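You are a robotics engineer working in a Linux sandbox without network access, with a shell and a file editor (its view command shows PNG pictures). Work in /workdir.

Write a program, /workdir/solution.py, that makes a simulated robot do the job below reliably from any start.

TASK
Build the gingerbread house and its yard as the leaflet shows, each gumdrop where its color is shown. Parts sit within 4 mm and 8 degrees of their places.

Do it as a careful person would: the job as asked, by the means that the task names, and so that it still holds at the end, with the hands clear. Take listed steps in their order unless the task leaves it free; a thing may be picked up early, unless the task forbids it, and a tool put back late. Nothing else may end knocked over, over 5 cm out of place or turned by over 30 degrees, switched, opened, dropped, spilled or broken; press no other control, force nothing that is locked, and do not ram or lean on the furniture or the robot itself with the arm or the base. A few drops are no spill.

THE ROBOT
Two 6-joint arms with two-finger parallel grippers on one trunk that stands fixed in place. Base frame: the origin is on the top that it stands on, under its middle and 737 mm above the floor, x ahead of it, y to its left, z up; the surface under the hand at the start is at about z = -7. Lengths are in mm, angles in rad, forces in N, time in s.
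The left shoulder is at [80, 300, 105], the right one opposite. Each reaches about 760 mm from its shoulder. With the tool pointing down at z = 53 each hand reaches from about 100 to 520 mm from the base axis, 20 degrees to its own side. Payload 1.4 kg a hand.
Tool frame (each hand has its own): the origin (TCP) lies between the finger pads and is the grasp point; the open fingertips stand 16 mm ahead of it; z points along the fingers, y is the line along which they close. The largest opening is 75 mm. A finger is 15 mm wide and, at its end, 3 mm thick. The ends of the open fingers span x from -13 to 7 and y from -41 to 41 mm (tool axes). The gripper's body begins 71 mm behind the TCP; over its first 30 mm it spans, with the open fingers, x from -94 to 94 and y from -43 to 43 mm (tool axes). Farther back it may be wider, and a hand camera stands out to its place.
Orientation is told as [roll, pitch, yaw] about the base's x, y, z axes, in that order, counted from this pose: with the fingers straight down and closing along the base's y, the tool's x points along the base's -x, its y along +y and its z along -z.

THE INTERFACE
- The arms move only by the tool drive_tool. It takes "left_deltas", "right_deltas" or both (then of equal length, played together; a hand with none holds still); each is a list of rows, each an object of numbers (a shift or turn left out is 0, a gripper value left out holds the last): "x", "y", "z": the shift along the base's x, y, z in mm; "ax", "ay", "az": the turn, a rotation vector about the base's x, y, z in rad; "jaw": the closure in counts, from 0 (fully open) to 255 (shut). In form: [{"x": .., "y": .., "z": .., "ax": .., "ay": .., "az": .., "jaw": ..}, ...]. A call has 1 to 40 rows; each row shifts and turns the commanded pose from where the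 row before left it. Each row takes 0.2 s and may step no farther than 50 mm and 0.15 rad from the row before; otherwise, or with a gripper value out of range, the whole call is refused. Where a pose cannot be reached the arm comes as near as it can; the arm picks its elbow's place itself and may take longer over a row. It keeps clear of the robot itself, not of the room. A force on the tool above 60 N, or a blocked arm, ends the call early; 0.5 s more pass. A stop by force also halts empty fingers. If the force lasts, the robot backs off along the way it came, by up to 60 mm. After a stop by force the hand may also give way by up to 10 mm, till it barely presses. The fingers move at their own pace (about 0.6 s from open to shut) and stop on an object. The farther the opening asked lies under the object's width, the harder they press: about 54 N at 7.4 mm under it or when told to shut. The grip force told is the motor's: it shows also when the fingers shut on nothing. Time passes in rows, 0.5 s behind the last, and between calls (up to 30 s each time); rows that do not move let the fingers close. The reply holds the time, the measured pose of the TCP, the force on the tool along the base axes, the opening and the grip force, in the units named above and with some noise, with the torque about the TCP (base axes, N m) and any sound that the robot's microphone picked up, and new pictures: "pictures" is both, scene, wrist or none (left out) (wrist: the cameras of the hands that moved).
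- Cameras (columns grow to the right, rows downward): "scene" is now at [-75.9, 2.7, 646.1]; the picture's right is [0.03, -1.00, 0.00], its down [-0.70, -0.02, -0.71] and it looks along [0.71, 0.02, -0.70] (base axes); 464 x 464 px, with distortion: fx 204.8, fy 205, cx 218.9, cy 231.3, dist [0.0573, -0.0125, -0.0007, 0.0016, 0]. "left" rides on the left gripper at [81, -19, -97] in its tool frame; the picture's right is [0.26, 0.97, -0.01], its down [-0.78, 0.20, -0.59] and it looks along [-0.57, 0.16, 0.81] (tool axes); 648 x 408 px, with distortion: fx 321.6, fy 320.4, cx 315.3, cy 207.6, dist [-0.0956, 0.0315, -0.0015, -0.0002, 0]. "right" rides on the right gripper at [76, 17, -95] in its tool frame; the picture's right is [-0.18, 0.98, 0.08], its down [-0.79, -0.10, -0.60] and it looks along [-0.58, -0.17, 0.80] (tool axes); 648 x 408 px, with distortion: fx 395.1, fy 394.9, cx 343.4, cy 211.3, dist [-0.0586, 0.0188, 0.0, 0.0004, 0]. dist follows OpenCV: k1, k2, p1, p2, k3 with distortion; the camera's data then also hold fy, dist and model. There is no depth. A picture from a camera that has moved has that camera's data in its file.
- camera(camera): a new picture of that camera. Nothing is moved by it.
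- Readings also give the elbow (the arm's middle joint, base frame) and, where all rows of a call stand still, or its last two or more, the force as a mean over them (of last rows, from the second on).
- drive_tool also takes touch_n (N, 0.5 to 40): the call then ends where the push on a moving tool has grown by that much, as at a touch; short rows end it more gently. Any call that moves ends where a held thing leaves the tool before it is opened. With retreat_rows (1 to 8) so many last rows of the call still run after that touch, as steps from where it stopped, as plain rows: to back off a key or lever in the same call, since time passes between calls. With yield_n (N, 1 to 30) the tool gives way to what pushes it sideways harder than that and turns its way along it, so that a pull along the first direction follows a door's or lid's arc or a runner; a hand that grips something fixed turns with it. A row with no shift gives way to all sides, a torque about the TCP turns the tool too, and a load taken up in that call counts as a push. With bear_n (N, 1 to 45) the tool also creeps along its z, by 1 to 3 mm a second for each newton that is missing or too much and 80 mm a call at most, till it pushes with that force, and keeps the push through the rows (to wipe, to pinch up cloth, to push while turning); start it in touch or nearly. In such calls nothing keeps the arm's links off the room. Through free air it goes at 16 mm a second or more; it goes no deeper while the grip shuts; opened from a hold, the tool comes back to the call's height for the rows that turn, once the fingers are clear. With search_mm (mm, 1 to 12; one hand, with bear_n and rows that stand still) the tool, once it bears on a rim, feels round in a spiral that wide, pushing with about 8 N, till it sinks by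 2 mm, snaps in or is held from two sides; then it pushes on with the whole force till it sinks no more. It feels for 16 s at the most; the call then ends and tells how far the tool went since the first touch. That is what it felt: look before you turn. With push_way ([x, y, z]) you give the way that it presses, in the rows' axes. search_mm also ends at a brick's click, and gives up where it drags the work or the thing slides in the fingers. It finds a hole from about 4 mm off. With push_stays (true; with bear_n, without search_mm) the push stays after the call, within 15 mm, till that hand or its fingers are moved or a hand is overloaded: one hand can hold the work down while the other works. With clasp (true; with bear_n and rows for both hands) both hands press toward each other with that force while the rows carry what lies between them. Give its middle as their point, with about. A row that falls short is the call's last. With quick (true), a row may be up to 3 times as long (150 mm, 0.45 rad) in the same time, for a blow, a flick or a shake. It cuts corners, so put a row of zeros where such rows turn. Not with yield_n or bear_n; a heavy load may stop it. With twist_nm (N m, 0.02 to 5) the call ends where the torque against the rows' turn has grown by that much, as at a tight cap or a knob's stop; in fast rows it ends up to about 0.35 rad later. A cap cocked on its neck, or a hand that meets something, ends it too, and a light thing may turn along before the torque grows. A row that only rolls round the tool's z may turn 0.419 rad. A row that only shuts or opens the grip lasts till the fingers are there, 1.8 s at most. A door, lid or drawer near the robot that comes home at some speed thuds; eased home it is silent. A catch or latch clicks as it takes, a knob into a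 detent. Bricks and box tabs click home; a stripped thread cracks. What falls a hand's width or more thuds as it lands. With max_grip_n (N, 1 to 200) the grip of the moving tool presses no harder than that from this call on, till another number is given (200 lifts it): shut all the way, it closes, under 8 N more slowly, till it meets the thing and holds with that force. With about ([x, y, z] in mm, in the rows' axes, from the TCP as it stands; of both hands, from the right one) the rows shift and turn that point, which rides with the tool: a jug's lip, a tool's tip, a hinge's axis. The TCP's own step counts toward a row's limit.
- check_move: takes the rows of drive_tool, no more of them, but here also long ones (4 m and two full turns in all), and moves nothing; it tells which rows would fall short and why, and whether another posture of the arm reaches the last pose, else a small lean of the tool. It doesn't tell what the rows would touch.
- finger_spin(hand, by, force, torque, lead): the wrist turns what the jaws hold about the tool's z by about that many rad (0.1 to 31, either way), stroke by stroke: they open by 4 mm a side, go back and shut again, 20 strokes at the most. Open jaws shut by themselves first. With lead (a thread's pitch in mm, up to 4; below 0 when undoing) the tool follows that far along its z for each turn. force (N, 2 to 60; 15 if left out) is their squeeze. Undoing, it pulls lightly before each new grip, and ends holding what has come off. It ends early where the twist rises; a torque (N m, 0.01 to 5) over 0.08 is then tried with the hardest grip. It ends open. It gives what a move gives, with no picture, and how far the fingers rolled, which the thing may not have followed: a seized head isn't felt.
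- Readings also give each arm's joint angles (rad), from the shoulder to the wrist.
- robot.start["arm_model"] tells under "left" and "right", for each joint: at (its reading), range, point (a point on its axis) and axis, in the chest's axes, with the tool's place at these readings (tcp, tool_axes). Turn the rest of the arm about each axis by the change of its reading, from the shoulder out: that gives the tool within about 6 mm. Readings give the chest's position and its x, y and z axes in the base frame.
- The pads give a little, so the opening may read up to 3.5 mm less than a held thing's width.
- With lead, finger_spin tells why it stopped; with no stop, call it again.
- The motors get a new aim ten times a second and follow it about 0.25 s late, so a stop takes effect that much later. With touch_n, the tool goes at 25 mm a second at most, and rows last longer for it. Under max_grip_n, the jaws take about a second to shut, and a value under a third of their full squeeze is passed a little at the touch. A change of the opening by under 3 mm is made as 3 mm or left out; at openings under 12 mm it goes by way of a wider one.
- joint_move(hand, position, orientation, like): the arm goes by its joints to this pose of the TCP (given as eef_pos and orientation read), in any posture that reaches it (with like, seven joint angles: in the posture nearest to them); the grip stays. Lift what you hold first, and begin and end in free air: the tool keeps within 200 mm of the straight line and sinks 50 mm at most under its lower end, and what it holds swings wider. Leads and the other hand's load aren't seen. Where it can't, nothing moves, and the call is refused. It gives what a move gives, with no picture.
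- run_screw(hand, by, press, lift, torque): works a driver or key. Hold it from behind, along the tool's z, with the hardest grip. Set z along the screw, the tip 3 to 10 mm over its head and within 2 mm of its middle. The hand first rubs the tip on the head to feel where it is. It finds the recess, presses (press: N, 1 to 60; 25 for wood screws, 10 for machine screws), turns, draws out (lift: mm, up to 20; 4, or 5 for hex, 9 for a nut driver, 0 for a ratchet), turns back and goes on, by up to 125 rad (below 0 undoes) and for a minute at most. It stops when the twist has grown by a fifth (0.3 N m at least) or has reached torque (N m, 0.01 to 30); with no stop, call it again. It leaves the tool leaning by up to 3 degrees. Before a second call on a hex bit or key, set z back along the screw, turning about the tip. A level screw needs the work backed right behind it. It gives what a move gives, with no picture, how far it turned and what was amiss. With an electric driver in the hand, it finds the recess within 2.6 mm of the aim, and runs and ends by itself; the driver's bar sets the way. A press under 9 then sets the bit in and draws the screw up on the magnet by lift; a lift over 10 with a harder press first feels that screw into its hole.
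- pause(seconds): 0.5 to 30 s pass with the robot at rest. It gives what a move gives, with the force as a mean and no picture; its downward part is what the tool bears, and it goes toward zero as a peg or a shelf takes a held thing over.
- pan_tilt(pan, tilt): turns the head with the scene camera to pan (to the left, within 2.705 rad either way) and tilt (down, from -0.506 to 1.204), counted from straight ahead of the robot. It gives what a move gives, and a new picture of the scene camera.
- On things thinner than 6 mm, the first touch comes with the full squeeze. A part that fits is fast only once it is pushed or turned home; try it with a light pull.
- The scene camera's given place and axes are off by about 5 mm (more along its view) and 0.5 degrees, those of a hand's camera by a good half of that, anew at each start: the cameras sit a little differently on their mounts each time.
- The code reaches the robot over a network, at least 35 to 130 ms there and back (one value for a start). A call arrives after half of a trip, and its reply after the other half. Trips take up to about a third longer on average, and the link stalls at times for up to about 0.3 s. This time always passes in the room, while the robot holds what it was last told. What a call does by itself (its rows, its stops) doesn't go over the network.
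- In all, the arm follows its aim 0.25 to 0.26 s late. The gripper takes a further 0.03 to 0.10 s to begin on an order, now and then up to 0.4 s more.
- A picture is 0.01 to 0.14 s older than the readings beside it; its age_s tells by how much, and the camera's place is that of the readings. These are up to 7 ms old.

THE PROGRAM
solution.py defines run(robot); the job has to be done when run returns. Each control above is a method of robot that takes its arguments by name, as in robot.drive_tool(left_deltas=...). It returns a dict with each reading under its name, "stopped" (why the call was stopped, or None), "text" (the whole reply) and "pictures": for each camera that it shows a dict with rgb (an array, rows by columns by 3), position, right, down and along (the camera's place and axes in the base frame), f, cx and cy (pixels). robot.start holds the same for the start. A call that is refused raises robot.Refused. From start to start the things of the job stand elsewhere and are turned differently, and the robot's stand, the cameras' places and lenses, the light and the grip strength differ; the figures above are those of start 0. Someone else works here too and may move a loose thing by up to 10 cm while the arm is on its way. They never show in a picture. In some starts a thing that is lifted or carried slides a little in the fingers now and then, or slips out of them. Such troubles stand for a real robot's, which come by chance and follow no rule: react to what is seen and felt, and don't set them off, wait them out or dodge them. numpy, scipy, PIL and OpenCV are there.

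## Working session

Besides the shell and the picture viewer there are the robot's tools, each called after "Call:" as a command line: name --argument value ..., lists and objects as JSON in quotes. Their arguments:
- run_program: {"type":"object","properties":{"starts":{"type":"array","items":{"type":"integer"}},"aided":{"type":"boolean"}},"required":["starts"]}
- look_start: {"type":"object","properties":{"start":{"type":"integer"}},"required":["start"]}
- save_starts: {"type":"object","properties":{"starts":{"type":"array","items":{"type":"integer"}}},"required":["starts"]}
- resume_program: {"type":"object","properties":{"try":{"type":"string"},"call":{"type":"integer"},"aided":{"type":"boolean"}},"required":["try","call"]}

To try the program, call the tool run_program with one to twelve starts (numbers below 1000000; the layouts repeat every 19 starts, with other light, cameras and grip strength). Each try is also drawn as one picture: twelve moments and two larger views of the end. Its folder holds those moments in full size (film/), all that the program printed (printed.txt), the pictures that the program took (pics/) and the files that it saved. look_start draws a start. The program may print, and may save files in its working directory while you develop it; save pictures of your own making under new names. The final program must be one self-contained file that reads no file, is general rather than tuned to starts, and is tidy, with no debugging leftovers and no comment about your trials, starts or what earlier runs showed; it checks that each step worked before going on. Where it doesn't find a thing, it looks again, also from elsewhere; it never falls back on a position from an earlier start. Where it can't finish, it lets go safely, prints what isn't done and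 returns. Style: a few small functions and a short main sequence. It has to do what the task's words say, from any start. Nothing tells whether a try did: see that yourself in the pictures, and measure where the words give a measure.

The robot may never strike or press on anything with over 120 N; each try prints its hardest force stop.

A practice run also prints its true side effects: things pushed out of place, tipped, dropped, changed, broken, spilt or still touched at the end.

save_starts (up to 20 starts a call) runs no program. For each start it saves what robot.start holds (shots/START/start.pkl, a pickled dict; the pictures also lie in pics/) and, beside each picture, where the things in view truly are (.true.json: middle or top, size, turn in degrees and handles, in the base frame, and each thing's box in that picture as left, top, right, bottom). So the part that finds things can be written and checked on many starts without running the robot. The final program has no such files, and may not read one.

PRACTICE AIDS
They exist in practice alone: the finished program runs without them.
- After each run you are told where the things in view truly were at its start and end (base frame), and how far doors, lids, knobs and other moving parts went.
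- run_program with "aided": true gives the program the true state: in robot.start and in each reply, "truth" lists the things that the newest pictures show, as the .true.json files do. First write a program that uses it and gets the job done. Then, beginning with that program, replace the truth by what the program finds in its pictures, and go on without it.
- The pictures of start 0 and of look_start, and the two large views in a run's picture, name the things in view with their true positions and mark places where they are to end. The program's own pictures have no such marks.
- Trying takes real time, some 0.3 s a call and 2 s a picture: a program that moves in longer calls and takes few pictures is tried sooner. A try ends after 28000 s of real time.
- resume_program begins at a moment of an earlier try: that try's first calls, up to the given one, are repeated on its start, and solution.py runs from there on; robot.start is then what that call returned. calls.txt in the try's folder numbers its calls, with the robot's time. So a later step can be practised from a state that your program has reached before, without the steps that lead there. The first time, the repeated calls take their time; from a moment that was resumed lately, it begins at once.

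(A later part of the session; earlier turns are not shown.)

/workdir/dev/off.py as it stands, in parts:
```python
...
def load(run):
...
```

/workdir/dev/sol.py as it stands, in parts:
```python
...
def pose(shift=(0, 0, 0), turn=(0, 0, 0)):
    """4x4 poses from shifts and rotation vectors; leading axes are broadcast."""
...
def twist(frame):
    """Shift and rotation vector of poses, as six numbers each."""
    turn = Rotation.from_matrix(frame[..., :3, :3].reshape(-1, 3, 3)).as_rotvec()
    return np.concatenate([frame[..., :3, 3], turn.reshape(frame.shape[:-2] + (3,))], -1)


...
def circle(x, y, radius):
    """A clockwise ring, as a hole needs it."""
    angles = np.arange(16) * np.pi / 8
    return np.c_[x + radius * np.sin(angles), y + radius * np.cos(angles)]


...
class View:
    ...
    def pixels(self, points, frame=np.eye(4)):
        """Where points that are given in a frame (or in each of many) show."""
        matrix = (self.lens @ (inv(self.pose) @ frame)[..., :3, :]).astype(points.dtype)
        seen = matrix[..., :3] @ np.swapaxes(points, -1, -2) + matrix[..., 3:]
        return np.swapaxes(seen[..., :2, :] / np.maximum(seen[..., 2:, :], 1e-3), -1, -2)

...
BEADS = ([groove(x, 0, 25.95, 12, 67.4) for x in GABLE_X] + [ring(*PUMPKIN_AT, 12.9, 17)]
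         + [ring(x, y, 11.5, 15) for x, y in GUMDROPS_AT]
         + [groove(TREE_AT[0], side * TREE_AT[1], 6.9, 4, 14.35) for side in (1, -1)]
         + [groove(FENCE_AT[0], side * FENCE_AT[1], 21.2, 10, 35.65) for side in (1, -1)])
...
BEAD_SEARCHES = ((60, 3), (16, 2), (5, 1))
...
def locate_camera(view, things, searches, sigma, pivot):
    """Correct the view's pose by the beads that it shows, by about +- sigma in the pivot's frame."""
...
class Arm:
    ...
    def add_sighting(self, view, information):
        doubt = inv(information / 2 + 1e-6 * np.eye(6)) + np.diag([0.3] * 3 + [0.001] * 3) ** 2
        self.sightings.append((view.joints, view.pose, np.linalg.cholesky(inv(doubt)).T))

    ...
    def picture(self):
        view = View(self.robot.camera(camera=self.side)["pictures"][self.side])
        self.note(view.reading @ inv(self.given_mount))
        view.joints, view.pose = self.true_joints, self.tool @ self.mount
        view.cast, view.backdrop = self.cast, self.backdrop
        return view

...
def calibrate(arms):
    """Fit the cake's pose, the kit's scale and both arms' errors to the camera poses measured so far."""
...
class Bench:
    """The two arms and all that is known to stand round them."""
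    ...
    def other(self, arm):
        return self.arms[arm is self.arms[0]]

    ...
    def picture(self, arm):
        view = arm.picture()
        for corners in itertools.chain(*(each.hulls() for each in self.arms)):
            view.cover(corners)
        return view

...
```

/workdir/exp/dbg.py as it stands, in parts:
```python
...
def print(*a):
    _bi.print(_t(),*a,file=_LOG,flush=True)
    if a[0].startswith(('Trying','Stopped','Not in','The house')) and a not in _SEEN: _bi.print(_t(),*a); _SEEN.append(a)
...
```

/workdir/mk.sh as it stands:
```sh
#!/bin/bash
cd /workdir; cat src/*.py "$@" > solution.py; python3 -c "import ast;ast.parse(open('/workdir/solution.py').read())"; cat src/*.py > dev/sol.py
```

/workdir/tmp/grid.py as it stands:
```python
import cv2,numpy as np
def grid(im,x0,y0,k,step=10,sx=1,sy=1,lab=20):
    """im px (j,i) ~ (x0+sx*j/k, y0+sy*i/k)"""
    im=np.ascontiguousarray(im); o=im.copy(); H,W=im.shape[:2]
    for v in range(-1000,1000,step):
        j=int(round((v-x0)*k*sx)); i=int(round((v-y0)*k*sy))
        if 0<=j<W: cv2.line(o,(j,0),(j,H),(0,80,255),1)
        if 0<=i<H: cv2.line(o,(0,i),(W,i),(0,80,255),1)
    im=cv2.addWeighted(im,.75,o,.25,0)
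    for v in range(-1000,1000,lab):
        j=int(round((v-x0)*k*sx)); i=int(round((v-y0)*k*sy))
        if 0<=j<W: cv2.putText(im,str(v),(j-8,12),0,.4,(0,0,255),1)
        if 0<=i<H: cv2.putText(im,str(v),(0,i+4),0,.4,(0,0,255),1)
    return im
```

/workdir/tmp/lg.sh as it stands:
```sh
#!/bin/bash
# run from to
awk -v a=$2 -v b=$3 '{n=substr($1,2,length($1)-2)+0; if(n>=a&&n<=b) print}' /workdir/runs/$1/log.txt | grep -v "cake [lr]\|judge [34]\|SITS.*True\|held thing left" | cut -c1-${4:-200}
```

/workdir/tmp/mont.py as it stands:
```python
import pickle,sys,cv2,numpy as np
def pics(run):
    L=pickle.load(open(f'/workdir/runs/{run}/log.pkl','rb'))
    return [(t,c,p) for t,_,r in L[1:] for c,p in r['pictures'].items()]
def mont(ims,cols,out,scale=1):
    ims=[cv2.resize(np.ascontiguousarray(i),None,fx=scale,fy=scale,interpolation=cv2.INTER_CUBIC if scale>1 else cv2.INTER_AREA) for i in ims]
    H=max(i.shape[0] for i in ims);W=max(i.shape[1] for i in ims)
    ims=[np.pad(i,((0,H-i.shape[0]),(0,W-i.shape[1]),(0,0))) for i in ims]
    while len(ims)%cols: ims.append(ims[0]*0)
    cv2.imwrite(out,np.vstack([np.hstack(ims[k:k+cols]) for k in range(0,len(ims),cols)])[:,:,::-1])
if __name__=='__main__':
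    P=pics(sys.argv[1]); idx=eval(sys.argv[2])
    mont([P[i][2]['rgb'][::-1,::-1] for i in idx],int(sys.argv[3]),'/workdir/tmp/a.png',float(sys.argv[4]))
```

Call:
run_program --starts '[314,315,316,317]' --aided true

```text
start 314: the program ran to its end; ended at 1442 s after 718 calls; force stops 0; side effects: none; picture: runs/056_start314/film.png
truly, at the start (base frame, mm): gingerbread gable middle [333.0, 244.0, 61.0], turned 90.0 degrees; gingerbread wall middle [217.0, 252.0, 39.0], turned 92.0 degrees; gingerbread fence middle [335.0, 387.0, 22.0], turned 90.0 degrees; gingerbread roof middle [234.0, -200.0, 24.0], turned 96.0 degrees; gingerbread gable middle [423.0, 258.0, 61.0], turned 92.0 degrees; gingerbread wall middle [286.0, 254.0, 39.0], turned 92.0 degrees; gingerbread fence middle [402.0, 397.0, 22.0], turned 105.0 degrees; gingerbread tree middle [301.0, 377.0, 42.0], turned 95.0 degrees; gingerbread roof middle [329.0, -212.0, 24.0], turned 99.0 degrees; chocolate ridge middle [415.0, -205.0, 19.0], turned -95.0 degrees; wafer chimney middle [342.0, -396.0, 27.0], turned -5.0 degrees; red gumdrop middle [233.0, -366.0, 16.0], turned -127.0 degrees; yellow gumdrop middle [146.0, -199.0, 2.0], turned -83.0 degrees; purple gumdrop middle [460.0, -324.0, 16.0], turned -60.0 degrees; marzipan pumpkin middle [444.0, -356.0, 19.0], turned 158.0 degrees; pastry work board middle [322.0, 19.0, 7.0], turned -88.0 degrees
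truly, at the end (base frame, mm): gingerbread gable middle [333.0, 244.0, 61.0], turned 90.0 degrees; gingerbread wall middle [217.0, 252.0, 39.0], turned 92.0 degrees; gingerbread fence middle [335.0, 387.0, 22.0], turned 90.0 degrees; gingerbread tree middle [200.0, 380.0, 42.0], turned 93.0 degrees; gingerbread roof middle [234.0, -200.0, 24.0], turned 96.0 degrees; gingerbread gable middle [423.0, 258.0, 61.0], turned 92.0 degrees; gingerbread wall middle [286.0, 254.0, 39.0], turned 92.0 degrees; gingerbread fence middle [402.0, 397.0, 22.0], turned 105.0 degrees; gingerbread tree middle [301.0, 377.0, 42.0], turned 95.0 degrees; gingerbread roof middle [329.0, -212.0, 24.0], turned 99.0 degrees; chocolate ridge middle [415.0, -205.0, 19.0], turned -95.0 degrees; wafer chimney middle [342.0, -396.0, 27.0], turned -5.0 degrees; red gumdrop middle [238.0, 36.0, 23.0], turned 61.0 degrees; green gumdrop middle [238.0, -4.0, 23.0], turned -72.0 degrees; yellow gumdrop middle [200.0, 35.0, 23.0], turned 120.0 degrees; purple gumdrop middle [201.0, -4.0, 23.0], turned -125.0 degrees
[266] Trying: LEANS red gumdrop 5 {11}
[648] Trying: LEANS purple gumdrop 5 {18}
[718] The house [True, True, True, True, True]
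TRUE TILTS gable:0 wall:0 fence:0 roof:0 gable:0 wall:0 fence:0 tree:0 roof:0 ridge:0 chimn:0 tree:0 pumpk:0 gumdr:0 gumdr:0 gumdr:0 gumdr:0

start 315: the program ran to its end; ended at 1345 s after 591 calls; force stops 0; side effects: none; picture: runs/056_start315/film.png
truly, at the start (base frame, mm): gingerbread gable middle [424.0, 262.0, 55.0], turned 79.0 degrees; gingerbread wall middle [276.0, 281.0, 33.0], turned 86.0 degrees; gingerbread fence middle [419.0, 405.0, 17.0], turned 84.0 degrees; gingerbread tree middle [266.0, 402.0, 36.0], turned -105.0 degrees; gingerbread roof middle [243.0, -171.0, 19.0], turned -95.0 degrees; gingerbread gable middle [488.0, 248.0, 55.0], turned 85.0 degrees; gingerbread wall middle [355.0, 266.0, 33.0], turned 86.0 degrees; gingerbread fence middle [498.0, 374.0, 17.0], turned 71.0 degrees; gingerbread tree middle [332.0, 396.0, 36.0], turned 101.0 degrees; gingerbread roof middle [334.0, -169.0, 19.0], turned -82.0 degrees; chocolate ridge middle [415.0, -174.0, 15.0], turned 124.0 degrees; wafer chimney middle [500.0, -99.0, 22.0], turned -4.0 degrees; red gumdrop middle [180.0, -17.0, -1.0], turned -77.0 degrees; green gumdrop middle [499.0, -61.0, 11.0], turned 163.0 degrees; yellow gumdrop middle [460.0, -306.0, 11.0], turned 4.0 degrees; purple gumdrop middle [358.0, -288.0, 11.0], turned 128.0 degrees
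truly, at the end (base frame, mm): gingerbread gable middle [424.0, 262.0, 55.0], turned 79.0 degrees; gingerbread wall middle [276.0, 281.0, 33.0], turned 86.0 degrees; gingerbread fence middle [419.0, 405.0, 17.0], turned 84.0 degrees; gingerbread tree middle [266.0, 402.0, 36.0], turned -105.0 degrees; gingerbread roof middle [243.0, -171.0, 19.0], turned -95.0 degrees; gingerbread gable middle [488.0, 248.0, 55.0], turned 85.0 degrees; gingerbread wall middle [355.0, 266.0, 33.0], turned 86.0 degrees; gingerbread fence middle [498.0, 374.0, 17.0], turned 71.0 degrees; gingerbread tree middle [332.0, 396.0, 36.0], turned 101.0 degrees; gingerbread roof middle [334.0, -168.0, 19.0], turned -82.0 degrees; chocolate ridge middle [415.0, -174.0, 15.0], turned 124.0 degrees; wafer chimney middle [500.0, -99.0, 22.0], turned -4.0 degrees; red gumdrop middle [275.0, 71.0, 19.0], turned 57.0 degrees; green gumdrop middle [272.0, 32.0, 19.0], turned -171.0 degrees; yellow gumdrop middle [239.0, 74.0, 19.0], turned 83.0 degrees; purple gumdrop middle [236.0, 35.0, 19.0], turned -169.0 degrees
[591] The house [True, True, True, True, True]
TRUE TILTS gable:0 wall:0 fence:0 tree:0 roof:0 gable:0 wall:0 fence:0 tree:0 roof:0 ridge:0 chimn:0 gumdr:0 gumdr:0 gumdr:0 gumdr:0

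start 316: the program ran to its end; ended at 1330 s after 583 calls; force stops 0; side effects: none; picture: runs/056_start316/film.png
truly, at the start (base frame, mm): gingerbread gable middle [351.0, 242.0, 63.0], turned 86.0 degrees; gingerbread wall middle [218.0, 250.0, 41.0], turned 86.0 degrees; gingerbread fence middle [337.0, 382.0, 25.0], turned 73.0 degrees; gingerbread roof middle [184.0, -206.0, 27.0], turned 68.0 degrees; gingerbread gable middle [406.0, 249.0, 63.0], turned 86.0 degrees; gingerbread wall middle [309.0, 242.0, 41.0], turned 87.0 degrees; gingerbread fence middle [446.0, 371.0, 25.0], turned 95.0 degrees; gingerbread tree middle [293.0, 379.0, 44.0], turned 86.0 degrees; gingerbread roof middle [279.0, -220.0, 27.0], turned 85.0 degrees; chocolate ridge middle [367.0, -229.0, 23.0], turned -95.0 degrees; wafer chimney middle [400.0, -290.0, 30.0], turned 92.0 degrees; red gumdrop middle [286.0, -373.0, 19.0], turned -72.0 degrees; green gumdrop middle [448.0, -311.0, 7.0], turned -26.0 degrees; purple gumdrop middle [404.0, -152.0, 19.0], turned 6.0 degrees; pastry work board middle [298.0, 16.0, 10.0], turned -94.0 degrees; iced cake board middle [265.0, 18.0, 17.0], turned -94.0 degrees
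truly, at the end (base frame, mm): gingerbread gable middle [351.0, 242.0, 63.0], turned 86.0 degrees; gingerbread wall middle [218.0, 250.0, 41.0], turned 86.0 degrees; gingerbread fence middle [337.0, 382.0, 25.0], turned 73.0 degrees; gingerbread tree middle [201.0, 391.0, 44.0], turned -85.0 degrees; gingerbread roof middle [184.0, -206.0, 27.0], turned 68.0 degrees; gingerbread gable middle [406.0, 249.0, 63.0], turned 86.0 degrees; gingerbread wall middle [309.0, 242.0, 41.0], turned 87.0 degrees; gingerbread fence middle [446.0, 371.0, 25.0], turned 95.0 degrees; gingerbread tree middle [293.0, 379.0, 44.0], turned 86.0 degrees; gingerbread roof middle [279.0, -220.0, 27.0], turned 85.0 degrees; chocolate ridge middle [367.0, -229.0, 23.0], turned -95.0 degrees; wafer chimney middle [400.0, -290.0, 30.0], turned 92.0 degrees; red gumdrop middle [219.0, 41.0, 26.0], turned -130.0 degrees; green gumdrop middle [216.0, 1.0, 26.0], turned -131.0 degrees; yellow gumdrop middle [183.0, 43.0, 26.0], turned -93.0 degrees; purple gumdrop middle [179.0, 4.0, 26.0], turned 132.0 degrees
[123] Trying again: the right hand doesn't get to its place.
[583] The house [True, True, True, True, True]
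TRUE TILTS gable:0 wall:0 fence:0 roof:0 gable:0 wall:0 fence:0 tree:0 roof:0 ridge:0 chimn:0 tree:0 pumpk:0 gumdr:0 gumdr:0 gumdr:0 gumdr:0

start 317: the program ran to its end; ended at 1055 s after 525 calls; force stops 0; side effects: none; picture: runs/056_start317/film.png
truly, at the start (base frame, mm): gingerbread gable middle [352.0, 226.0, 61.0], turned 87.0 degrees; gingerbread wall middle [241.0, 229.0, 40.0], turned 101.0 degrees; gingerbread fence middle [358.0, 357.0, 24.0], turned 87.0 degrees; gingerbread tree middle [247.0, 365.0, 43.0], turned 92.0 degrees; gingerbread roof middle [211.0, -210.0, 27.0], turned 97.0 degrees; gingerbread gable middle [397.0, 212.0, 61.0], turned 105.0 degrees; gingerbread wall middle [302.0, 226.0, 40.0], turned 83.0 degrees; gingerbread fence middle [445.0, 347.0, 24.0], turned 103.0 degrees; gingerbread tree middle [293.0, 360.0, 43.0], turned 92.0 degrees; gingerbread roof middle [291.0, -228.0, 27.0], turned 96.0 degrees; chocolate ridge middle [369.0, -219.0, 22.0], turned -93.0 degrees; red gumdrop middle [401.0, -300.0, 18.0], turned 47.0 degrees; green gumdrop middle [359.0, -306.0, 18.0], turned -16.0 degrees; yellow gumdrop middle [354.0, -360.0, 18.0], turned 67.0 degrees; purple gumdrop middle [157.0, -228.0, 18.0], turned -77.0 degrees; gingerbread house leaflet middle [580.0, 31.0, 124.0], turned -95.0 degrees
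truly, at the end (base frame, mm): gingerbread gable middle [352.0, 226.0, 61.0], turned 87.0 degrees; gingerbread wall middle [241.0, 229.0, 40.0], turned 101.0 degrees; gingerbread fence middle [358.0, 357.0, 24.0], turned 87.0 degrees; gingerbread tree middle [247.0, 365.0, 43.0], turned 92.0 degrees; gingerbread roof middle [211.0, -210.0, 27.0], turned 97.0 degrees; gingerbread gable middle [397.0, 212.0, 61.0], turned 105.0 degrees; gingerbread wall middle [302.0, 226.0, 40.0], turned 83.0 degrees; gingerbread fence middle [445.0, 347.0, 24.0], turned 103.0 degrees; gingerbread tree middle [293.0, 360.0, 43.0], turned 92.0 degrees; gingerbread roof middle [291.0, -228.0, 27.0], turned 96.0 degrees; chocolate ridge middle [369.0, -219.0, 22.0], turned -93.0 degrees; wafer chimney middle [263.0, -437.0, 18.0], turned 96.0 degrees; red gumdrop middle [226.0, 27.0, 26.0], turned -85.0 degrees; green gumdrop middle [224.0, -11.0, 26.0], turned -53.0 degrees; yellow gumdrop middle [191.0, 28.0, 26.0], turned -53.0 degrees; purple gumdrop middle [188.0, -9.0, 26.0], turned -93.0 degrees
[95] Trying again: the pumpkin isn't where it was.
[525] The house [True, True, True, True, True]
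TRUE TILTS gable:0 wall:0 fence:0 tree:0 roof:0 gable:0 wall:0 fence:0 tree:0 roof:0 ridge:0 chimn:0 pumpk:0 gumdr:0 gumdr:0 gumdr:0 gumdr:0
```

```bash
cd /workdir && grep -h "upright\|LEANS" runs/056_start31*/log.txt | awk '{printf "%s %s;", $(NF-1), $NF}'; echo; bash tmp/lg.sh 056_start316 85 160 170 | head -16; awk 'length>130{print FILENAME": "$0}' src/*.py; ./mk.sh exp/dbg.py
```

```text
2 {0};5 {11};2 {0};3 {0};2 {0};5 {18};3 {0};2 set();4 {0};3 {0};3 {0};3 {0};2 {0};2 {0};3 {0};2 {0};2 {0};2 {0};2 {0};1 {0};1 {0};2 {0};2 set();2 {0};2 {0};2 {0};2 {0};1 {0};1 {0};2 {0};
[107] FOUND 16 pictures 43 chimney [ 156.1 -301.6   13.1]
[113] INSPECT pumpkin [-107.4 -345.9    4.9] moved 1.7 tilt 0 q0.34 m0.39
[113]   PLAN right cost 5.8 to [-43.5 -78.9   0. ] hold [-5.  -1.2 24.5] tilts 15 15
[120]    judge 1 (0.0 0.3 0.0 | 0.0 -0.0 0.0) q0.43 m0.58
[121]   STOP right None ["right hand out of reach, approached as far as the arm can: row 1 (row 1: the arm would meet the robot's body; short by 3.0 mm and 0.0 rad)"]
[123] Trying again: the right hand doesn't get to its place.
[141] INSPECT pumpkin [-107.6 -345.3    5.1] moved 0.4 tilt 0 q0.44 m0.42
[141]   PLAN right cost 7.4 to [-43.5 -78.9   0. ] hold [-5.  -1.2 24.5] tilts 15 15
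[148]    judge 1 (-0.2 0.3 0.0 | -0.0 -0.0 0.0) q0.41 m0.54
[149]   STOP right None ["right hand out of reach, approached as far as the arm can: row 1 (row 1: the arm would meet the robot's body; short by 5.0 mm and 0.0 rad)"]
[151] Trying again: the right hand doesn't get to its place.
src/70_plan.py:          ROOF: Holds(2, 6, 7, [(0, 0, 13, across, 0, 18.2, 11, 0) for across in range(0, 180, 15)] + [(0, 0, 3, 90, 0, 53.8, 10, 8)]),
```

Call:
run_program --starts '[318,319,323,325,327,328]' --aided true

```text
start 318: the program ran to its end; ended at 113 s after 42 calls; force stops 0; side effects: none; picture: runs/057_start318/film.png
truly, at the start (base frame, mm): gingerbread gable middle [385.0, 214.0, 58.0], turned 83.0 degrees; gingerbread wall middle [280.0, 217.0, 36.0], turned 85.0 degrees; gingerbread fence middle [390.0, 345.0, 20.0], turned 66.0 degrees; gingerbread tree middle [299.0, 342.0, 39.0], turned -103.0 degrees; gingerbread roof middle [217.0, -257.0, 22.0], turned 96.0 degrees; gingerbread gable middle [468.0, 196.0, 58.0], turned 84.0 degrees; gingerbread wall middle [317.0, 204.0, 36.0], turned 88.0 degrees; gingerbread fence middle [502.0, 318.0, 20.0], turned 98.0 degrees; gingerbread tree middle [330.0, 337.0, 39.0], turned 97.0 degrees; gingerbread roof middle [307.0, -238.0, 22.0], turned 102.0 degrees; chocolate ridge middle [395.0, -258.0, 17.0], turned -96.0 degrees; green gumdrop middle [442.0, -123.0, 13.0], turned -112.0 degrees; yellow gumdrop middle [425.0, -417.0, 13.0], turned 21.0 degrees; purple gumdrop middle [372.0, -466.0, 2.0], turned 24.0 degrees; marzipan pumpkin middle [436.0, -158.0, 17.0], turned 11.0 degrees; pastry work board middle [340.0, -24.0, 5.0], turned -96.0 degrees
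truly, at the end (base frame, mm): gingerbread gable middle [385.0, 214.0, 58.0], turned 83.0 degrees; gingerbread wall middle [280.0, 217.0, 36.0], turned 85.0 degrees; gingerbread fence middle [390.0, 345.0, 20.0], turned 66.0 degrees; gingerbread tree middle [299.0, 342.0, 39.0], turned -103.0 degrees; gingerbread roof middle [217.0, -257.0, 22.0], turned 96.0 degrees; gingerbread gable middle [468.0, 196.0, 58.0], turned 84.0 degrees; gingerbread wall middle [317.0, 204.0, 36.0], turned 88.0 degrees; gingerbread fence middle [502.0, 318.0, 20.0], turned 98.0 degrees; gingerbread tree middle [330.0, 337.0, 39.0], turned 97.0 degrees; gingerbread roof middle [307.0, -238.0, 22.0], turned 102.0 degrees; chocolate ridge middle [395.0, -258.0, 17.0], turned -96.0 degrees; wafer chimney middle [185.0, -395.0, 25.0], turned 53.0 degrees; red gumdrop middle [271.0, -438.0, 13.0], turned -134.0 degrees; green gumdrop middle [442.0, -123.0, 13.0], turned -112.0 degrees; yellow gumdrop middle [425.0, -417.0, 13.0], turned 21.0 degrees; purple gumdrop middle [372.0, -466.0, 2.0], turned 24.0 degrees
[42] Stopped: the right camera can't make out the cake board.
[42] Not in place: gable, gable, wall, wall, roof, roof, ridge, chimney, fence, fence, tree, tree, pumpkin, red gumdrop, yellow gumdrop, green gumdrop, purple gumdrop.
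TRUE TILTS gable:0 wall:0 fence:0 tree:0 roof:0 gable:0 wall:0 fence:0 tree:0 roof:0 ridge:0 chimn:0 gumdr:0 gumdr:0 gumdr:0 gumdr:0 pumpk:0

start 319: the program ran to its end; ended at 2410 s after 1341 calls; force stops 0; side effects: none; picture: runs/057_start319/film.png
truly, at the start (base frame, mm): gingerbread gable middle [342.0, 237.0, 60.0], turned 92.0 degrees; gingerbread wall middle [226.0, 221.0, 38.0], turned 91.0 degrees; gingerbread fence middle [382.0, 339.0, 22.0], turned 84.0 degrees; gingerbread roof middle [248.0, -241.0, 24.0], turned 79.0 degrees; gingerbread gable middle [405.0, 231.0, 60.0], turned 86.0 degrees; gingerbread wall middle [293.0, 221.0, 38.0], turned 91.0 degrees; gingerbread fence middle [406.0, 359.0, 22.0], turned 84.0 degrees; gingerbread tree middle [307.0, 354.0, 41.0], turned 82.0 degrees; gingerbread roof middle [337.0, -231.0, 24.0], turned 90.0 degrees; chocolate ridge middle [414.0, -243.0, 19.0], turned 100.0 degrees; wafer chimney middle [459.0, -180.0, 27.0], turned -161.0 degrees; green gumdrop middle [176.0, -255.0, 15.0], turned -75.0 degrees; purple gumdrop middle [364.0, -453.0, 4.0], turned 156.0 degrees; marzipan pumpkin middle [435.0, -401.0, 19.0], turned 143.0 degrees; pastry work board middle [324.0, -11.0, 7.0], turned -89.0 degrees; iced cake board middle [290.0, -11.0, 14.0], turned -89.0 degrees
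truly, at the end (base frame, mm): gingerbread gable middle [279.0, -10.0, 68.0], turned 90.0 degrees; gingerbread wall middle [319.0, 29.0, 46.0], turned -180.0 degrees; gingerbread fence middle [202.0, 68.0, 29.0], turned -90.0 degrees; gingerbread tree middle [320.0, -112.0, 49.0], turned -90.0 degrees; gingerbread roof middle [321.0, -49.0, 97.0], turned 0.0 degrees; gingerbread gable middle [361.0, -10.0, 68.0], turned 90.0 degrees; gingerbread wall middle [320.0, -49.0, 46.0], turned -180.0 degrees; gingerbread fence middle [203.0, -91.0, 29.0], turned -89.0 degrees; gingerbread tree middle [319.0, 91.0, 49.0], turned -89.0 degrees; gingerbread roof middle [320.0, 30.0, 97.0], turned -180.0 degrees; chocolate ridge middle [320.0, -10.0, 115.0], turned -180.0 degrees; wafer chimney middle [320.0, -9.0, 129.0], turned -141.0 degrees; red gumdrop middle [243.0, 8.0, 23.0], turned 62.0 degrees; green gumdrop middle [243.0, -31.0, 23.0], turned 151.0 degrees; yellow gumdrop middle [206.0, 7.0, 23.0], turned -125.0 degrees; purple gumdrop middle [206.0, -31.0, 23.0], turned 36.0 degrees
[1341] The house and its yard are built.
TRUE TILTS gable:0 gable:0 wall:0 wall:0 roof:42 roof:42 ridge:0 chimn:0 fence:0 fence:0 tree:0 tree:0 pumpk:0 gumdr:0 gumdr:0 gumdr:0 gumdr:0

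start 323: the program ran to its end; ended at 2387 s after 1198 calls; force stops 0; side effects: none; picture: runs/057_start323/film.png
truly, at the start (base frame, mm): gingerbread gable middle [415.0, 282.0, 55.0], turned 89.0 degrees; gingerbread wall middle [293.0, 291.0, 34.0], turned 81.0 degrees; gingerbread fence middle [472.0, 393.0, 18.0], turned 87.0 degrees; gingerbread tree middle [348.0, 405.0, 37.0], turned 93.0 degrees; gingerbread roof middle [254.0, -152.0, 21.0], turned 83.0 degrees; gingerbread gable middle [485.0, 268.0, 55.0], turned 80.0 degrees; gingerbread wall middle [352.0, 299.0, 34.0], turned 92.0 degrees; gingerbread fence middle [532.0, 385.0, 18.0], turned 75.0 degrees; gingerbread tree middle [385.0, 405.0, 37.0], turned 83.0 degrees; gingerbread roof middle [330.0, -168.0, 21.0], turned -104.0 degrees; chocolate ridge middle [425.0, -184.0, 16.0], turned 79.0 degrees; wafer chimney middle [287.0, -250.0, 24.0], turned -72.0 degrees; red gumdrop middle [501.0, -281.0, 1.0], turned -177.0 degrees; green gumdrop middle [357.0, -304.0, 12.0], turned 151.0 degrees; yellow gumdrop middle [287.0, -361.0, 0.0], turned -25.0 degrees; purple gumdrop middle [383.0, -176.0, 12.0], turned 52.0 degrees
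truly, at the end (base frame, mm): gingerbread gable middle [328.0, 58.0, 62.0], turned 83.0 degrees; gingerbread wall middle [362.0, 16.0, 42.0], turned -7.0 degrees; gingerbread fence middle [264.0, 142.0, 26.0], turned 83.0 degrees; gingerbread tree middle [355.0, -42.0, 44.0], turned -97.0 degrees; gingerbread roof middle [362.0, 16.0, 90.0], turned -6.0 degrees; gingerbread gable middle [405.0, 49.0, 62.0], turned -97.0 degrees; gingerbread wall middle [371.0, 90.0, 42.0], turned 173.0 degrees; gingerbread fence middle [246.0, -9.0, 26.0], turned 83.0 degrees; gingerbread tree middle [377.0, 148.0, 44.0], turned 83.0 degrees; gingerbread roof middle [371.0, 91.0, 90.0], turned -6.0 degrees; chocolate ridge middle [366.0, 54.0, 108.0], turned -7.0 degrees; wafer chimney middle [365.0, 53.0, 121.0], turned -1.0 degrees; red gumdrop middle [296.0, 80.0, 20.0], turned 35.0 degrees; green gumdrop middle [291.0, 44.0, 20.0], turned -173.0 degrees; yellow gumdrop middle [260.0, 85.0, 20.0], turned 173.0 degrees; purple gumdrop middle [257.0, 48.0, 20.0], turned -80.0 degrees
[431] Trying again: the ridge slipped out of the fingers.
[1198] The house and its yard are built.
TRUE TILTS gable:0 gable:0 wall:0 wall:0 roof:42 roof:42 ridge:0 chimn:0 fence:0 fence:0 tree:0 tree:0 gumdr:0 gumdr:0 gumdr:0 gumdr:0

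start 325: the program ran to its end; ended at 1739 s after 927 calls; force stops 0; side effects: none; picture: runs/057_start325/film.png
truly, at the start (base frame, mm): gingerbread gable middle [391.0, 214.0, 61.0], turned 94.0 degrees; gingerbread wall middle [276.0, 208.0, 39.0], turned 84.0 degrees; gingerbread fence middle [360.0, 370.0, 22.0], turned 87.0 degrees; gingerbread tree middle [222.0, 358.0, 41.0], turned 97.0 degrees; gingerbread roof middle [268.0, -263.0, 24.0], turned 76.0 degrees; gingerbread gable middle [444.0, 224.0, 61.0], turned 98.0 degrees; gingerbread wall middle [320.0, 227.0, 39.0], turned 93.0 degrees; gingerbread fence middle [438.0, 376.0, 22.0], turned 93.0 degrees; gingerbread tree middle [291.0, 350.0, 41.0], turned 75.0 degrees; gingerbread roof middle [367.0, -259.0, 24.0], turned 99.0 degrees; chocolate ridge middle [454.0, -236.0, 19.0], turned -87.0 degrees; wafer chimney middle [481.0, -382.0, 27.0], turned -117.0 degrees; red gumdrop middle [493.0, -420.0, 15.0], turned 36.0 degrees; purple gumdrop middle [504.0, -258.0, 15.0], turned 19.0 degrees; marzipan pumpkin middle [242.0, -338.0, 19.0], turned 169.0 degrees; iced cake board middle [328.0, -10.0, 14.0], turned -87.0 degrees
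truly, at the end (base frame, mm): gingerbread gable middle [400.0, -6.0, 69.0], turned 93.0 degrees; gingerbread wall middle [360.0, -49.0, 46.0], turned -177.0 degrees; gingerbread fence middle [233.0, 66.0, 30.0], turned -87.0 degrees; gingerbread tree middle [363.0, -112.0, 49.0], turned 93.0 degrees; gingerbread roof middle [359.0, -49.0, 99.0], turned 3.0 degrees; gingerbread gable middle [316.0, -11.0, 69.0], turned 93.0 degrees; gingerbread wall middle [356.0, 31.0, 46.0], turned -177.0 degrees; gingerbread fence middle [241.0, -96.0, 30.0], turned -87.0 degrees; gingerbread tree middle [352.0, 93.0, 49.0], turned -87.0 degrees; gingerbread roof middle [356.0, 32.0, 99.0], turned -177.0 degrees; chocolate ridge middle [358.0, -8.0, 117.0], turned -177.0 degrees; wafer chimney middle [359.0, -8.0, 131.0], turned -57.0 degrees; red gumdrop middle [278.0, 7.0, 23.0], turned 123.0 degrees; green gumdrop middle [279.0, -33.0, 23.0], turned 51.0 degrees; yellow gumdrop middle [239.0, 5.0, 23.0], turned -131.0 degrees; purple gumdrop middle [242.0, -35.0, 23.0], turned -82.0 degrees
[927] The house and its yard are built.
TRUE TILTS gable:0 gable:0 wall:0 wall:0 roof:42 roof:42 ridge:0 chimn:0 fence:0 fence:0 tree:0 tree:0 pumpk:0 gumdr:0 gumdr:0 gumdr:0 gumdr:0

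start 327: the program ran to its end; ended at 2204 s after 1124 calls; force stops 0; side effects: none; picture: runs/057_start327/film.png
truly, at the start (base frame, mm): gingerbread gable middle [410.0, 227.0, 53.0], turned 84.0 degrees; gingerbread wall middle [293.0, 235.0, 32.0], turned 85.0 degrees; gingerbread fence middle [425.0, 357.0, 16.0], turned 84.0 degrees; gingerbread tree middle [311.0, 376.0, 35.0], turned 90.0 degrees; gingerbread roof middle [213.0, -199.0, 19.0], turned -95.0 degrees; gingerbread gable middle [454.0, 214.0, 53.0], turned 84.0 degrees; gingerbread wall middle [361.0, 226.0, 32.0], turned 75.0 degrees; gingerbread fence middle [475.0, 330.0, 16.0], turned 88.0 degrees; gingerbread tree middle [345.0, 363.0, 35.0], turned 80.0 degrees; gingerbread roof middle [321.0, -193.0, 19.0], turned 84.0 degrees; chocolate ridge middle [391.0, -202.0, 14.0], turned 79.0 degrees; wafer chimney middle [438.0, -91.0, 22.0], turned -164.0 degrees; red gumdrop middle [280.0, -388.0, 10.0], turned 19.0 degrees; green gumdrop middle [368.0, -426.0, -1.0], turned -42.0 degrees; yellow gumdrop middle [449.0, -202.0, 10.0], turned 110.0 degrees; purple gumdrop middle [344.0, -376.0, 10.0], turned -57.0 degrees
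truly, at the end (base frame, mm): gingerbread gable middle [305.0, 13.0, 61.0], turned 84.0 degrees; gingerbread wall middle [348.0, 45.0, 40.0], turned 173.0 degrees; gingerbread fence middle [239.0, 97.0, 24.0], turned -97.0 degrees; gingerbread tree middle [333.0, -87.0, 43.0], turned 84.0 degrees; gingerbread roof middle [339.0, -29.0, 89.0], turned 173.0 degrees; gingerbread gable middle [383.0, 4.0, 61.0], turned 84.0 degrees; gingerbread wall middle [340.0, -29.0, 40.0], turned -7.0 degrees; gingerbread fence middle [222.0, -55.0, 24.0], turned -97.0 degrees; gingerbread tree middle [355.0, 105.0, 43.0], turned -96.0 degrees; gingerbread roof middle [347.0, 47.0, 89.0], turned 173.0 degrees; chocolate ridge middle [343.0, 9.0, 107.0], turned -6.0 degrees; wafer chimney middle [343.0, 9.0, 120.0], turned -154.0 degrees; red gumdrop middle [271.0, 36.0, 18.0], turned 95.0 degrees; green gumdrop middle [267.0, -2.0, 18.0], turned -148.0 degrees; yellow gumdrop middle [235.0, 39.0, 18.0], turned 70.0 degrees; purple gumdrop middle [232.0, 2.0, 18.0], turned 16.0 degrees
[630] Trying again: the tree isn't where it was.
[1124] The house and its yard are built.
TRUE TILTS gable:0 gable:0 wall:1 wall:0 roof:42 roof:42 ridge:0 chimn:0 fence:0 fence:0 tree:0 tree:0 gumdr:0 gumdr:0 gumdr:0 gumdr:0

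start 328: the program ran to its end; ended at 3687 s after 1622 calls; force stops 0; side effects: ginger chimney broken; ginger yellow broken; picture: runs/057_start328/film.png
truly, at the start (base frame, mm): gingerbread gable middle [410.0, 200.0, 62.0], turned 93.0 degrees; gingerbread wall middle [279.0, 193.0, 41.0], turned 93.0 degrees; gingerbread fence middle [401.0, 345.0, 25.0], turned 95.0 degrees; gingerbread tree middle [293.0, 324.0, 44.0], turned -99.0 degrees; gingerbread roof middle [303.0, -260.0, 27.0], turned -85.0 degrees; gingerbread gable middle [462.0, 199.0, 62.0], turned 96.0 degrees; gingerbread wall middle [345.0, 196.0, 41.0], turned 93.0 degrees; gingerbread fence middle [453.0, 332.0, 25.0], turned 98.0 degrees; gingerbread tree middle [337.0, 327.0, 44.0], turned 93.0 degrees; gingerbread roof middle [380.0, -262.0, 27.0], turned 98.0 degrees; chocolate ridge middle [478.0, -243.0, 23.0], turned 87.0 degrees; wafer chimney middle [511.0, -288.0, 30.0], turned -120.0 degrees; yellow gumdrop middle [541.0, -103.0, 19.0], turned 178.0 degrees; purple gumdrop middle [501.0, -169.0, 19.0], turned -57.0 degrees; marzipan pumpkin middle [439.0, -344.0, 23.0], turned -20.0 degrees; iced cake board middle [352.0, -28.0, 18.0], turned -87.0 degrees
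truly, at the end (base frame, mm): gingerbread gable middle [419.0, -25.0, 69.0], turned 93.0 degrees; gingerbread fence middle [262.0, 43.0, 33.0], turned 93.0 degrees; gingerbread tree middle [386.0, -124.0, 51.0], turned -87.0 degrees; gingerbread roof middle [382.0, -65.0, 98.0], turned -177.0 degrees; gingerbread gable middle [340.0, -29.0, 69.0], turned 93.0 degrees; gingerbread wall middle [382.0, -65.0, 48.0], turned -177.0 degrees; gingerbread fence middle [271.0, -110.0, 33.0], turned 93.0 degrees; gingerbread tree middle [375.0, 69.0, 51.0], turned -87.0 degrees; gingerbread roof middle [378.0, 11.0, 98.0], turned -177.0 degrees; chocolate ridge middle [378.0, -26.0, 115.0], turned 3.0 degrees; wafer chimney middle [356.0, 159.0, 19.0], turned -105.0 degrees; green gumdrop middle [307.0, -50.0, 26.0], turned -157.0 degrees; marzipan pumpkin middle [314.0, -107.0, 30.0], turned 171.0 degrees; iced cake board middle [352.0, -29.0, 18.0], turned -87.0 degrees; pastry work board middle [385.0, -26.0, 11.0], turned -87.0 degrees
[520] Trying again: the chimney slipped out of the fingers.
[1052] Trying again: the yellow gumdrop slipped out of the fingers.
[1107] Trying again: the fingers missed the yellow gumdrop.
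[1142] Trying again: no hand can take the chimney to its place.
[1621] Stopped: the chimney doesn't get to its place.
[1622] Not in place: chimney, yellow gumdrop, purple gumdrop.
TRUE TILTS gumdr:0 gumdr:0 leafl:0 gable:0 gable:0 wall:0 wall:0 roof:42 roof:42 ridge:0 fence:0 fence:0 tree:0 tree:0 pumpk:0 gumdr:0 gumdr:0 chimn:88
```

```bash
cd /workdir && export OMP_NUM_THREADS=1 && cat > tmp/t75.py <<'E'
"""replay the calibration offline"""
import sys; sys.path[:0]=['dev','tmp']
from off import *
run=sys.argv[1]
D=pickle.load(open(f'runs/{run}/shots.pkl','rb')); S,st=D[:2]
B=Bench(SimpleNamespace(start=st)); out=[]
for s in S:
    if s['tag']!='cake': continue
    a=B.arms[s['side']=='right']; o=B.other(a); a.reply=dict(a.reply); o.reply=dict(o.reply)
    a.robot.camera=lambda camera:{'pictures':{camera:s['picture']}}
    a.reply[a.side+'_opening']=s['opening']; o.joints=s['ojoints']; o.play=a.play=0; a.note=lambda r:None; a.joints=s['joints']
    v=B.picture(a); p0=v.pose.copy(); c0=v.pixels(np.zeros((1,3)))
    im=np.uint8(255*(v.rgb/255)**.7)
    for q in v.pixels(np.vstack(BEADS)[:,:3]): cv2.circle(im,tuple(map(int,q)),1,(255,0,0),-1)
    fit=locate_camera(v,[],BEAD_SEARCHES[len(a.sightings)>3:],[6]*3+[.06]*3,v.pose)
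    for q in v.pixels(np.vstack(BEADS)[:,:3]): cv2.circle(im,tuple(map(int,q)),0,(0,0,255),-1)
    print(s['side'],s['call'],'q%.2f'%fit.quality,v.pixels(np.zeros((1,3)))-c0,np.degrees(twist(inv(p0)@v.pose)[3:]))
    if fit.quality>.4: a.add_sighting(v,fit.information); calibrate(B.arms)
    if s['side']==sys.argv[2]: out.append(im)
print([np.degrees(a.offsets) for a in B.arms])
cv2.imwrite('tmp/a.png',cv2.resize(np.vstack([np.hstack(out[i:i+3]) for i in (0,3)]),None,fx=.75,fy=.75,interpolation=cv2.INTER_AREA)[...,::-1])
E
python3 tmp/t75.py 057_start318 right; bash tmp/lg.sh 057_start328 470 620 190 | head -40
```

```text
left 6 q0.44 [[ 3.28 19.12]] [ 3.17 -0.59 -0.93]
left 8 q0.44 [[ 1.5  -2.02]] [ 0.18 -0.31 -0.05]
left 10 q0.53 [[ 4.43 -1.28]] [ 0.01 -0.72 -0.11]
left 12 q0.49 [[ 1.06 -0.11]] [ 0.14 -0.3  -0.16]
left 14 q0.45 [[-0.44  0.73]] [ 0.07 -0.08 -0.12]
left 16 q0.47 [[ 0.97 -0.05]] [-0.02 -0.15 -0.02]
left 18 q0.51 [[-0.3   0.79]] [-0.1   0.03  0.16]
left 20 q0.45 [[ 2.09 -2.92]] [ 0.02  0.   -0.1 ]
left 23 q0.53 [[0.9  0.72]] [ 0.01 -0.12 -0.03]
right 26 q0.08 [[-10.15   0.46]] [1.41 1.01 1.55]
right 28 q0.25 [[ -5.88 -11.64]] [ 0.02  1.09 -1.51]
right 30 q0.29 [[9.07 4.37]] [-0.85  1.4  -1.7 ]
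right 32 q0.13 [[-0.03  1.29]] [-0.54  1.16 -1.79]
right 34 q0.19 [[-8.99  4.34]] [-0.2   1.06 -1.91]
right 36 q0.19 [[ -4.84 -10.75]] [-0.08  1.02 -1.96]
right 38 q0.16 [[14.67 -5.94]] [-2.66  1.31 -0.76]
right 41 q0.22 [[  0.02 -21.64]] [ 0.88  1.43 -1.63]
[array([ 0.08, -0.01,  0.33,  1.73, -1.94,  0.31]), array([0., 0., 0., 0., 0., 0.])]
[470]    held 2 (0.0 1.6 0.4 | 0.3 0.2 -0.2) q0.71 m0.35
[475]    held 2 (-0.0 -0.1 0.1 | 0.1 -0.1 -0.0) q0.73 m0.19
[484]    lower -1.0,-0.8,9.6/-1 -0.5,-0.6,5.9/-0 -0.2,-0.4,0.8/-1 0.3,-0.1,0.4/-0
[488]    judge 2 (-0.6 -0.2 -0.3 | -0.0 0.3 0.1) q0.77 m0.23
[496] INSPECT chimney [ 149.  -277.3   13.7] moved 1.0 tilt 0 q0.42 m0.60
[496]   PLAN right cost 0.4 to [28.8  0.  93.6] hold [ 2.5 -4.3 37.8] tilts 20 20
[505]    judge 1 (-0.5 -0.1 -0.1 | -0.0 -0.0 -0.0) q0.41 m0.56
[515]    grip True w18.1 17.0/49.6
[518]    judge 1 (-0.5 -0.3 -0.6 | -0.2 -0.2 0.0) q0.09 m-0.25
[520] Trying again: the chimney slipped out of the fingers.
[539] INSPECT chimney [ 148.3 -279.1   13.9] moved 2.8 tilt 0 q0.34 m0.47
[539]   PLAN right cost 0.6 to [28.8  0.  93.6] hold [ 5.4  3.1 36.8] tilts 30 30
[548]    judge 1 (0.5 0.9 0.1 | -0.0 -0.0 -0.0) q0.35 m0.58
[559]    grip True w18.1 17.9/11.0
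[566]    held 2 (-0.2 -0.4 1.0 | -0.3 0.2 0.0) q0.36 m-0.31
[569]    held 2 (-0.4 -0.4 -0.4 | -0.9 0.3 0.0) q0.34 m-0.43
[579]    lower 0.2,0.2,11.8/0 0.8,-0.7,9.3/1 1.0,-0.2,6.8/0 1.6,0.3,5.4/-1 1.7,0.5,4.3/0
[585]    held 2 (-0.8 -0.1 -0.0 | -0.0 0.5 0.0) q0.35 m-0.43
[592]    lower -0.2,0.5,12.8/1 1.7,0.7,9.4/-1 -0.4,0.6,4.9/-1 0.2,0.2,0.4/0 1.0,0.3,0.2/-0
[596]    judge 2 (-0.3 0.2 0.1 | 0.0 0.3 -0.0) q0.35 m0.35
[607]    grip False w18.1 16.8/0.0 15.9/0.0 15.0/0.0 13.8/0.0 12.9/0.2
[614] INSPECT fence [ 71.4 381.4   7.9] moved 0.3 tilt 0 q0.61 m0.41
[614]   PLAN left cost 0.7 to [-88.7  79.    0. ] hold [-0.  -1.5 32. ] tilts 0 0
```

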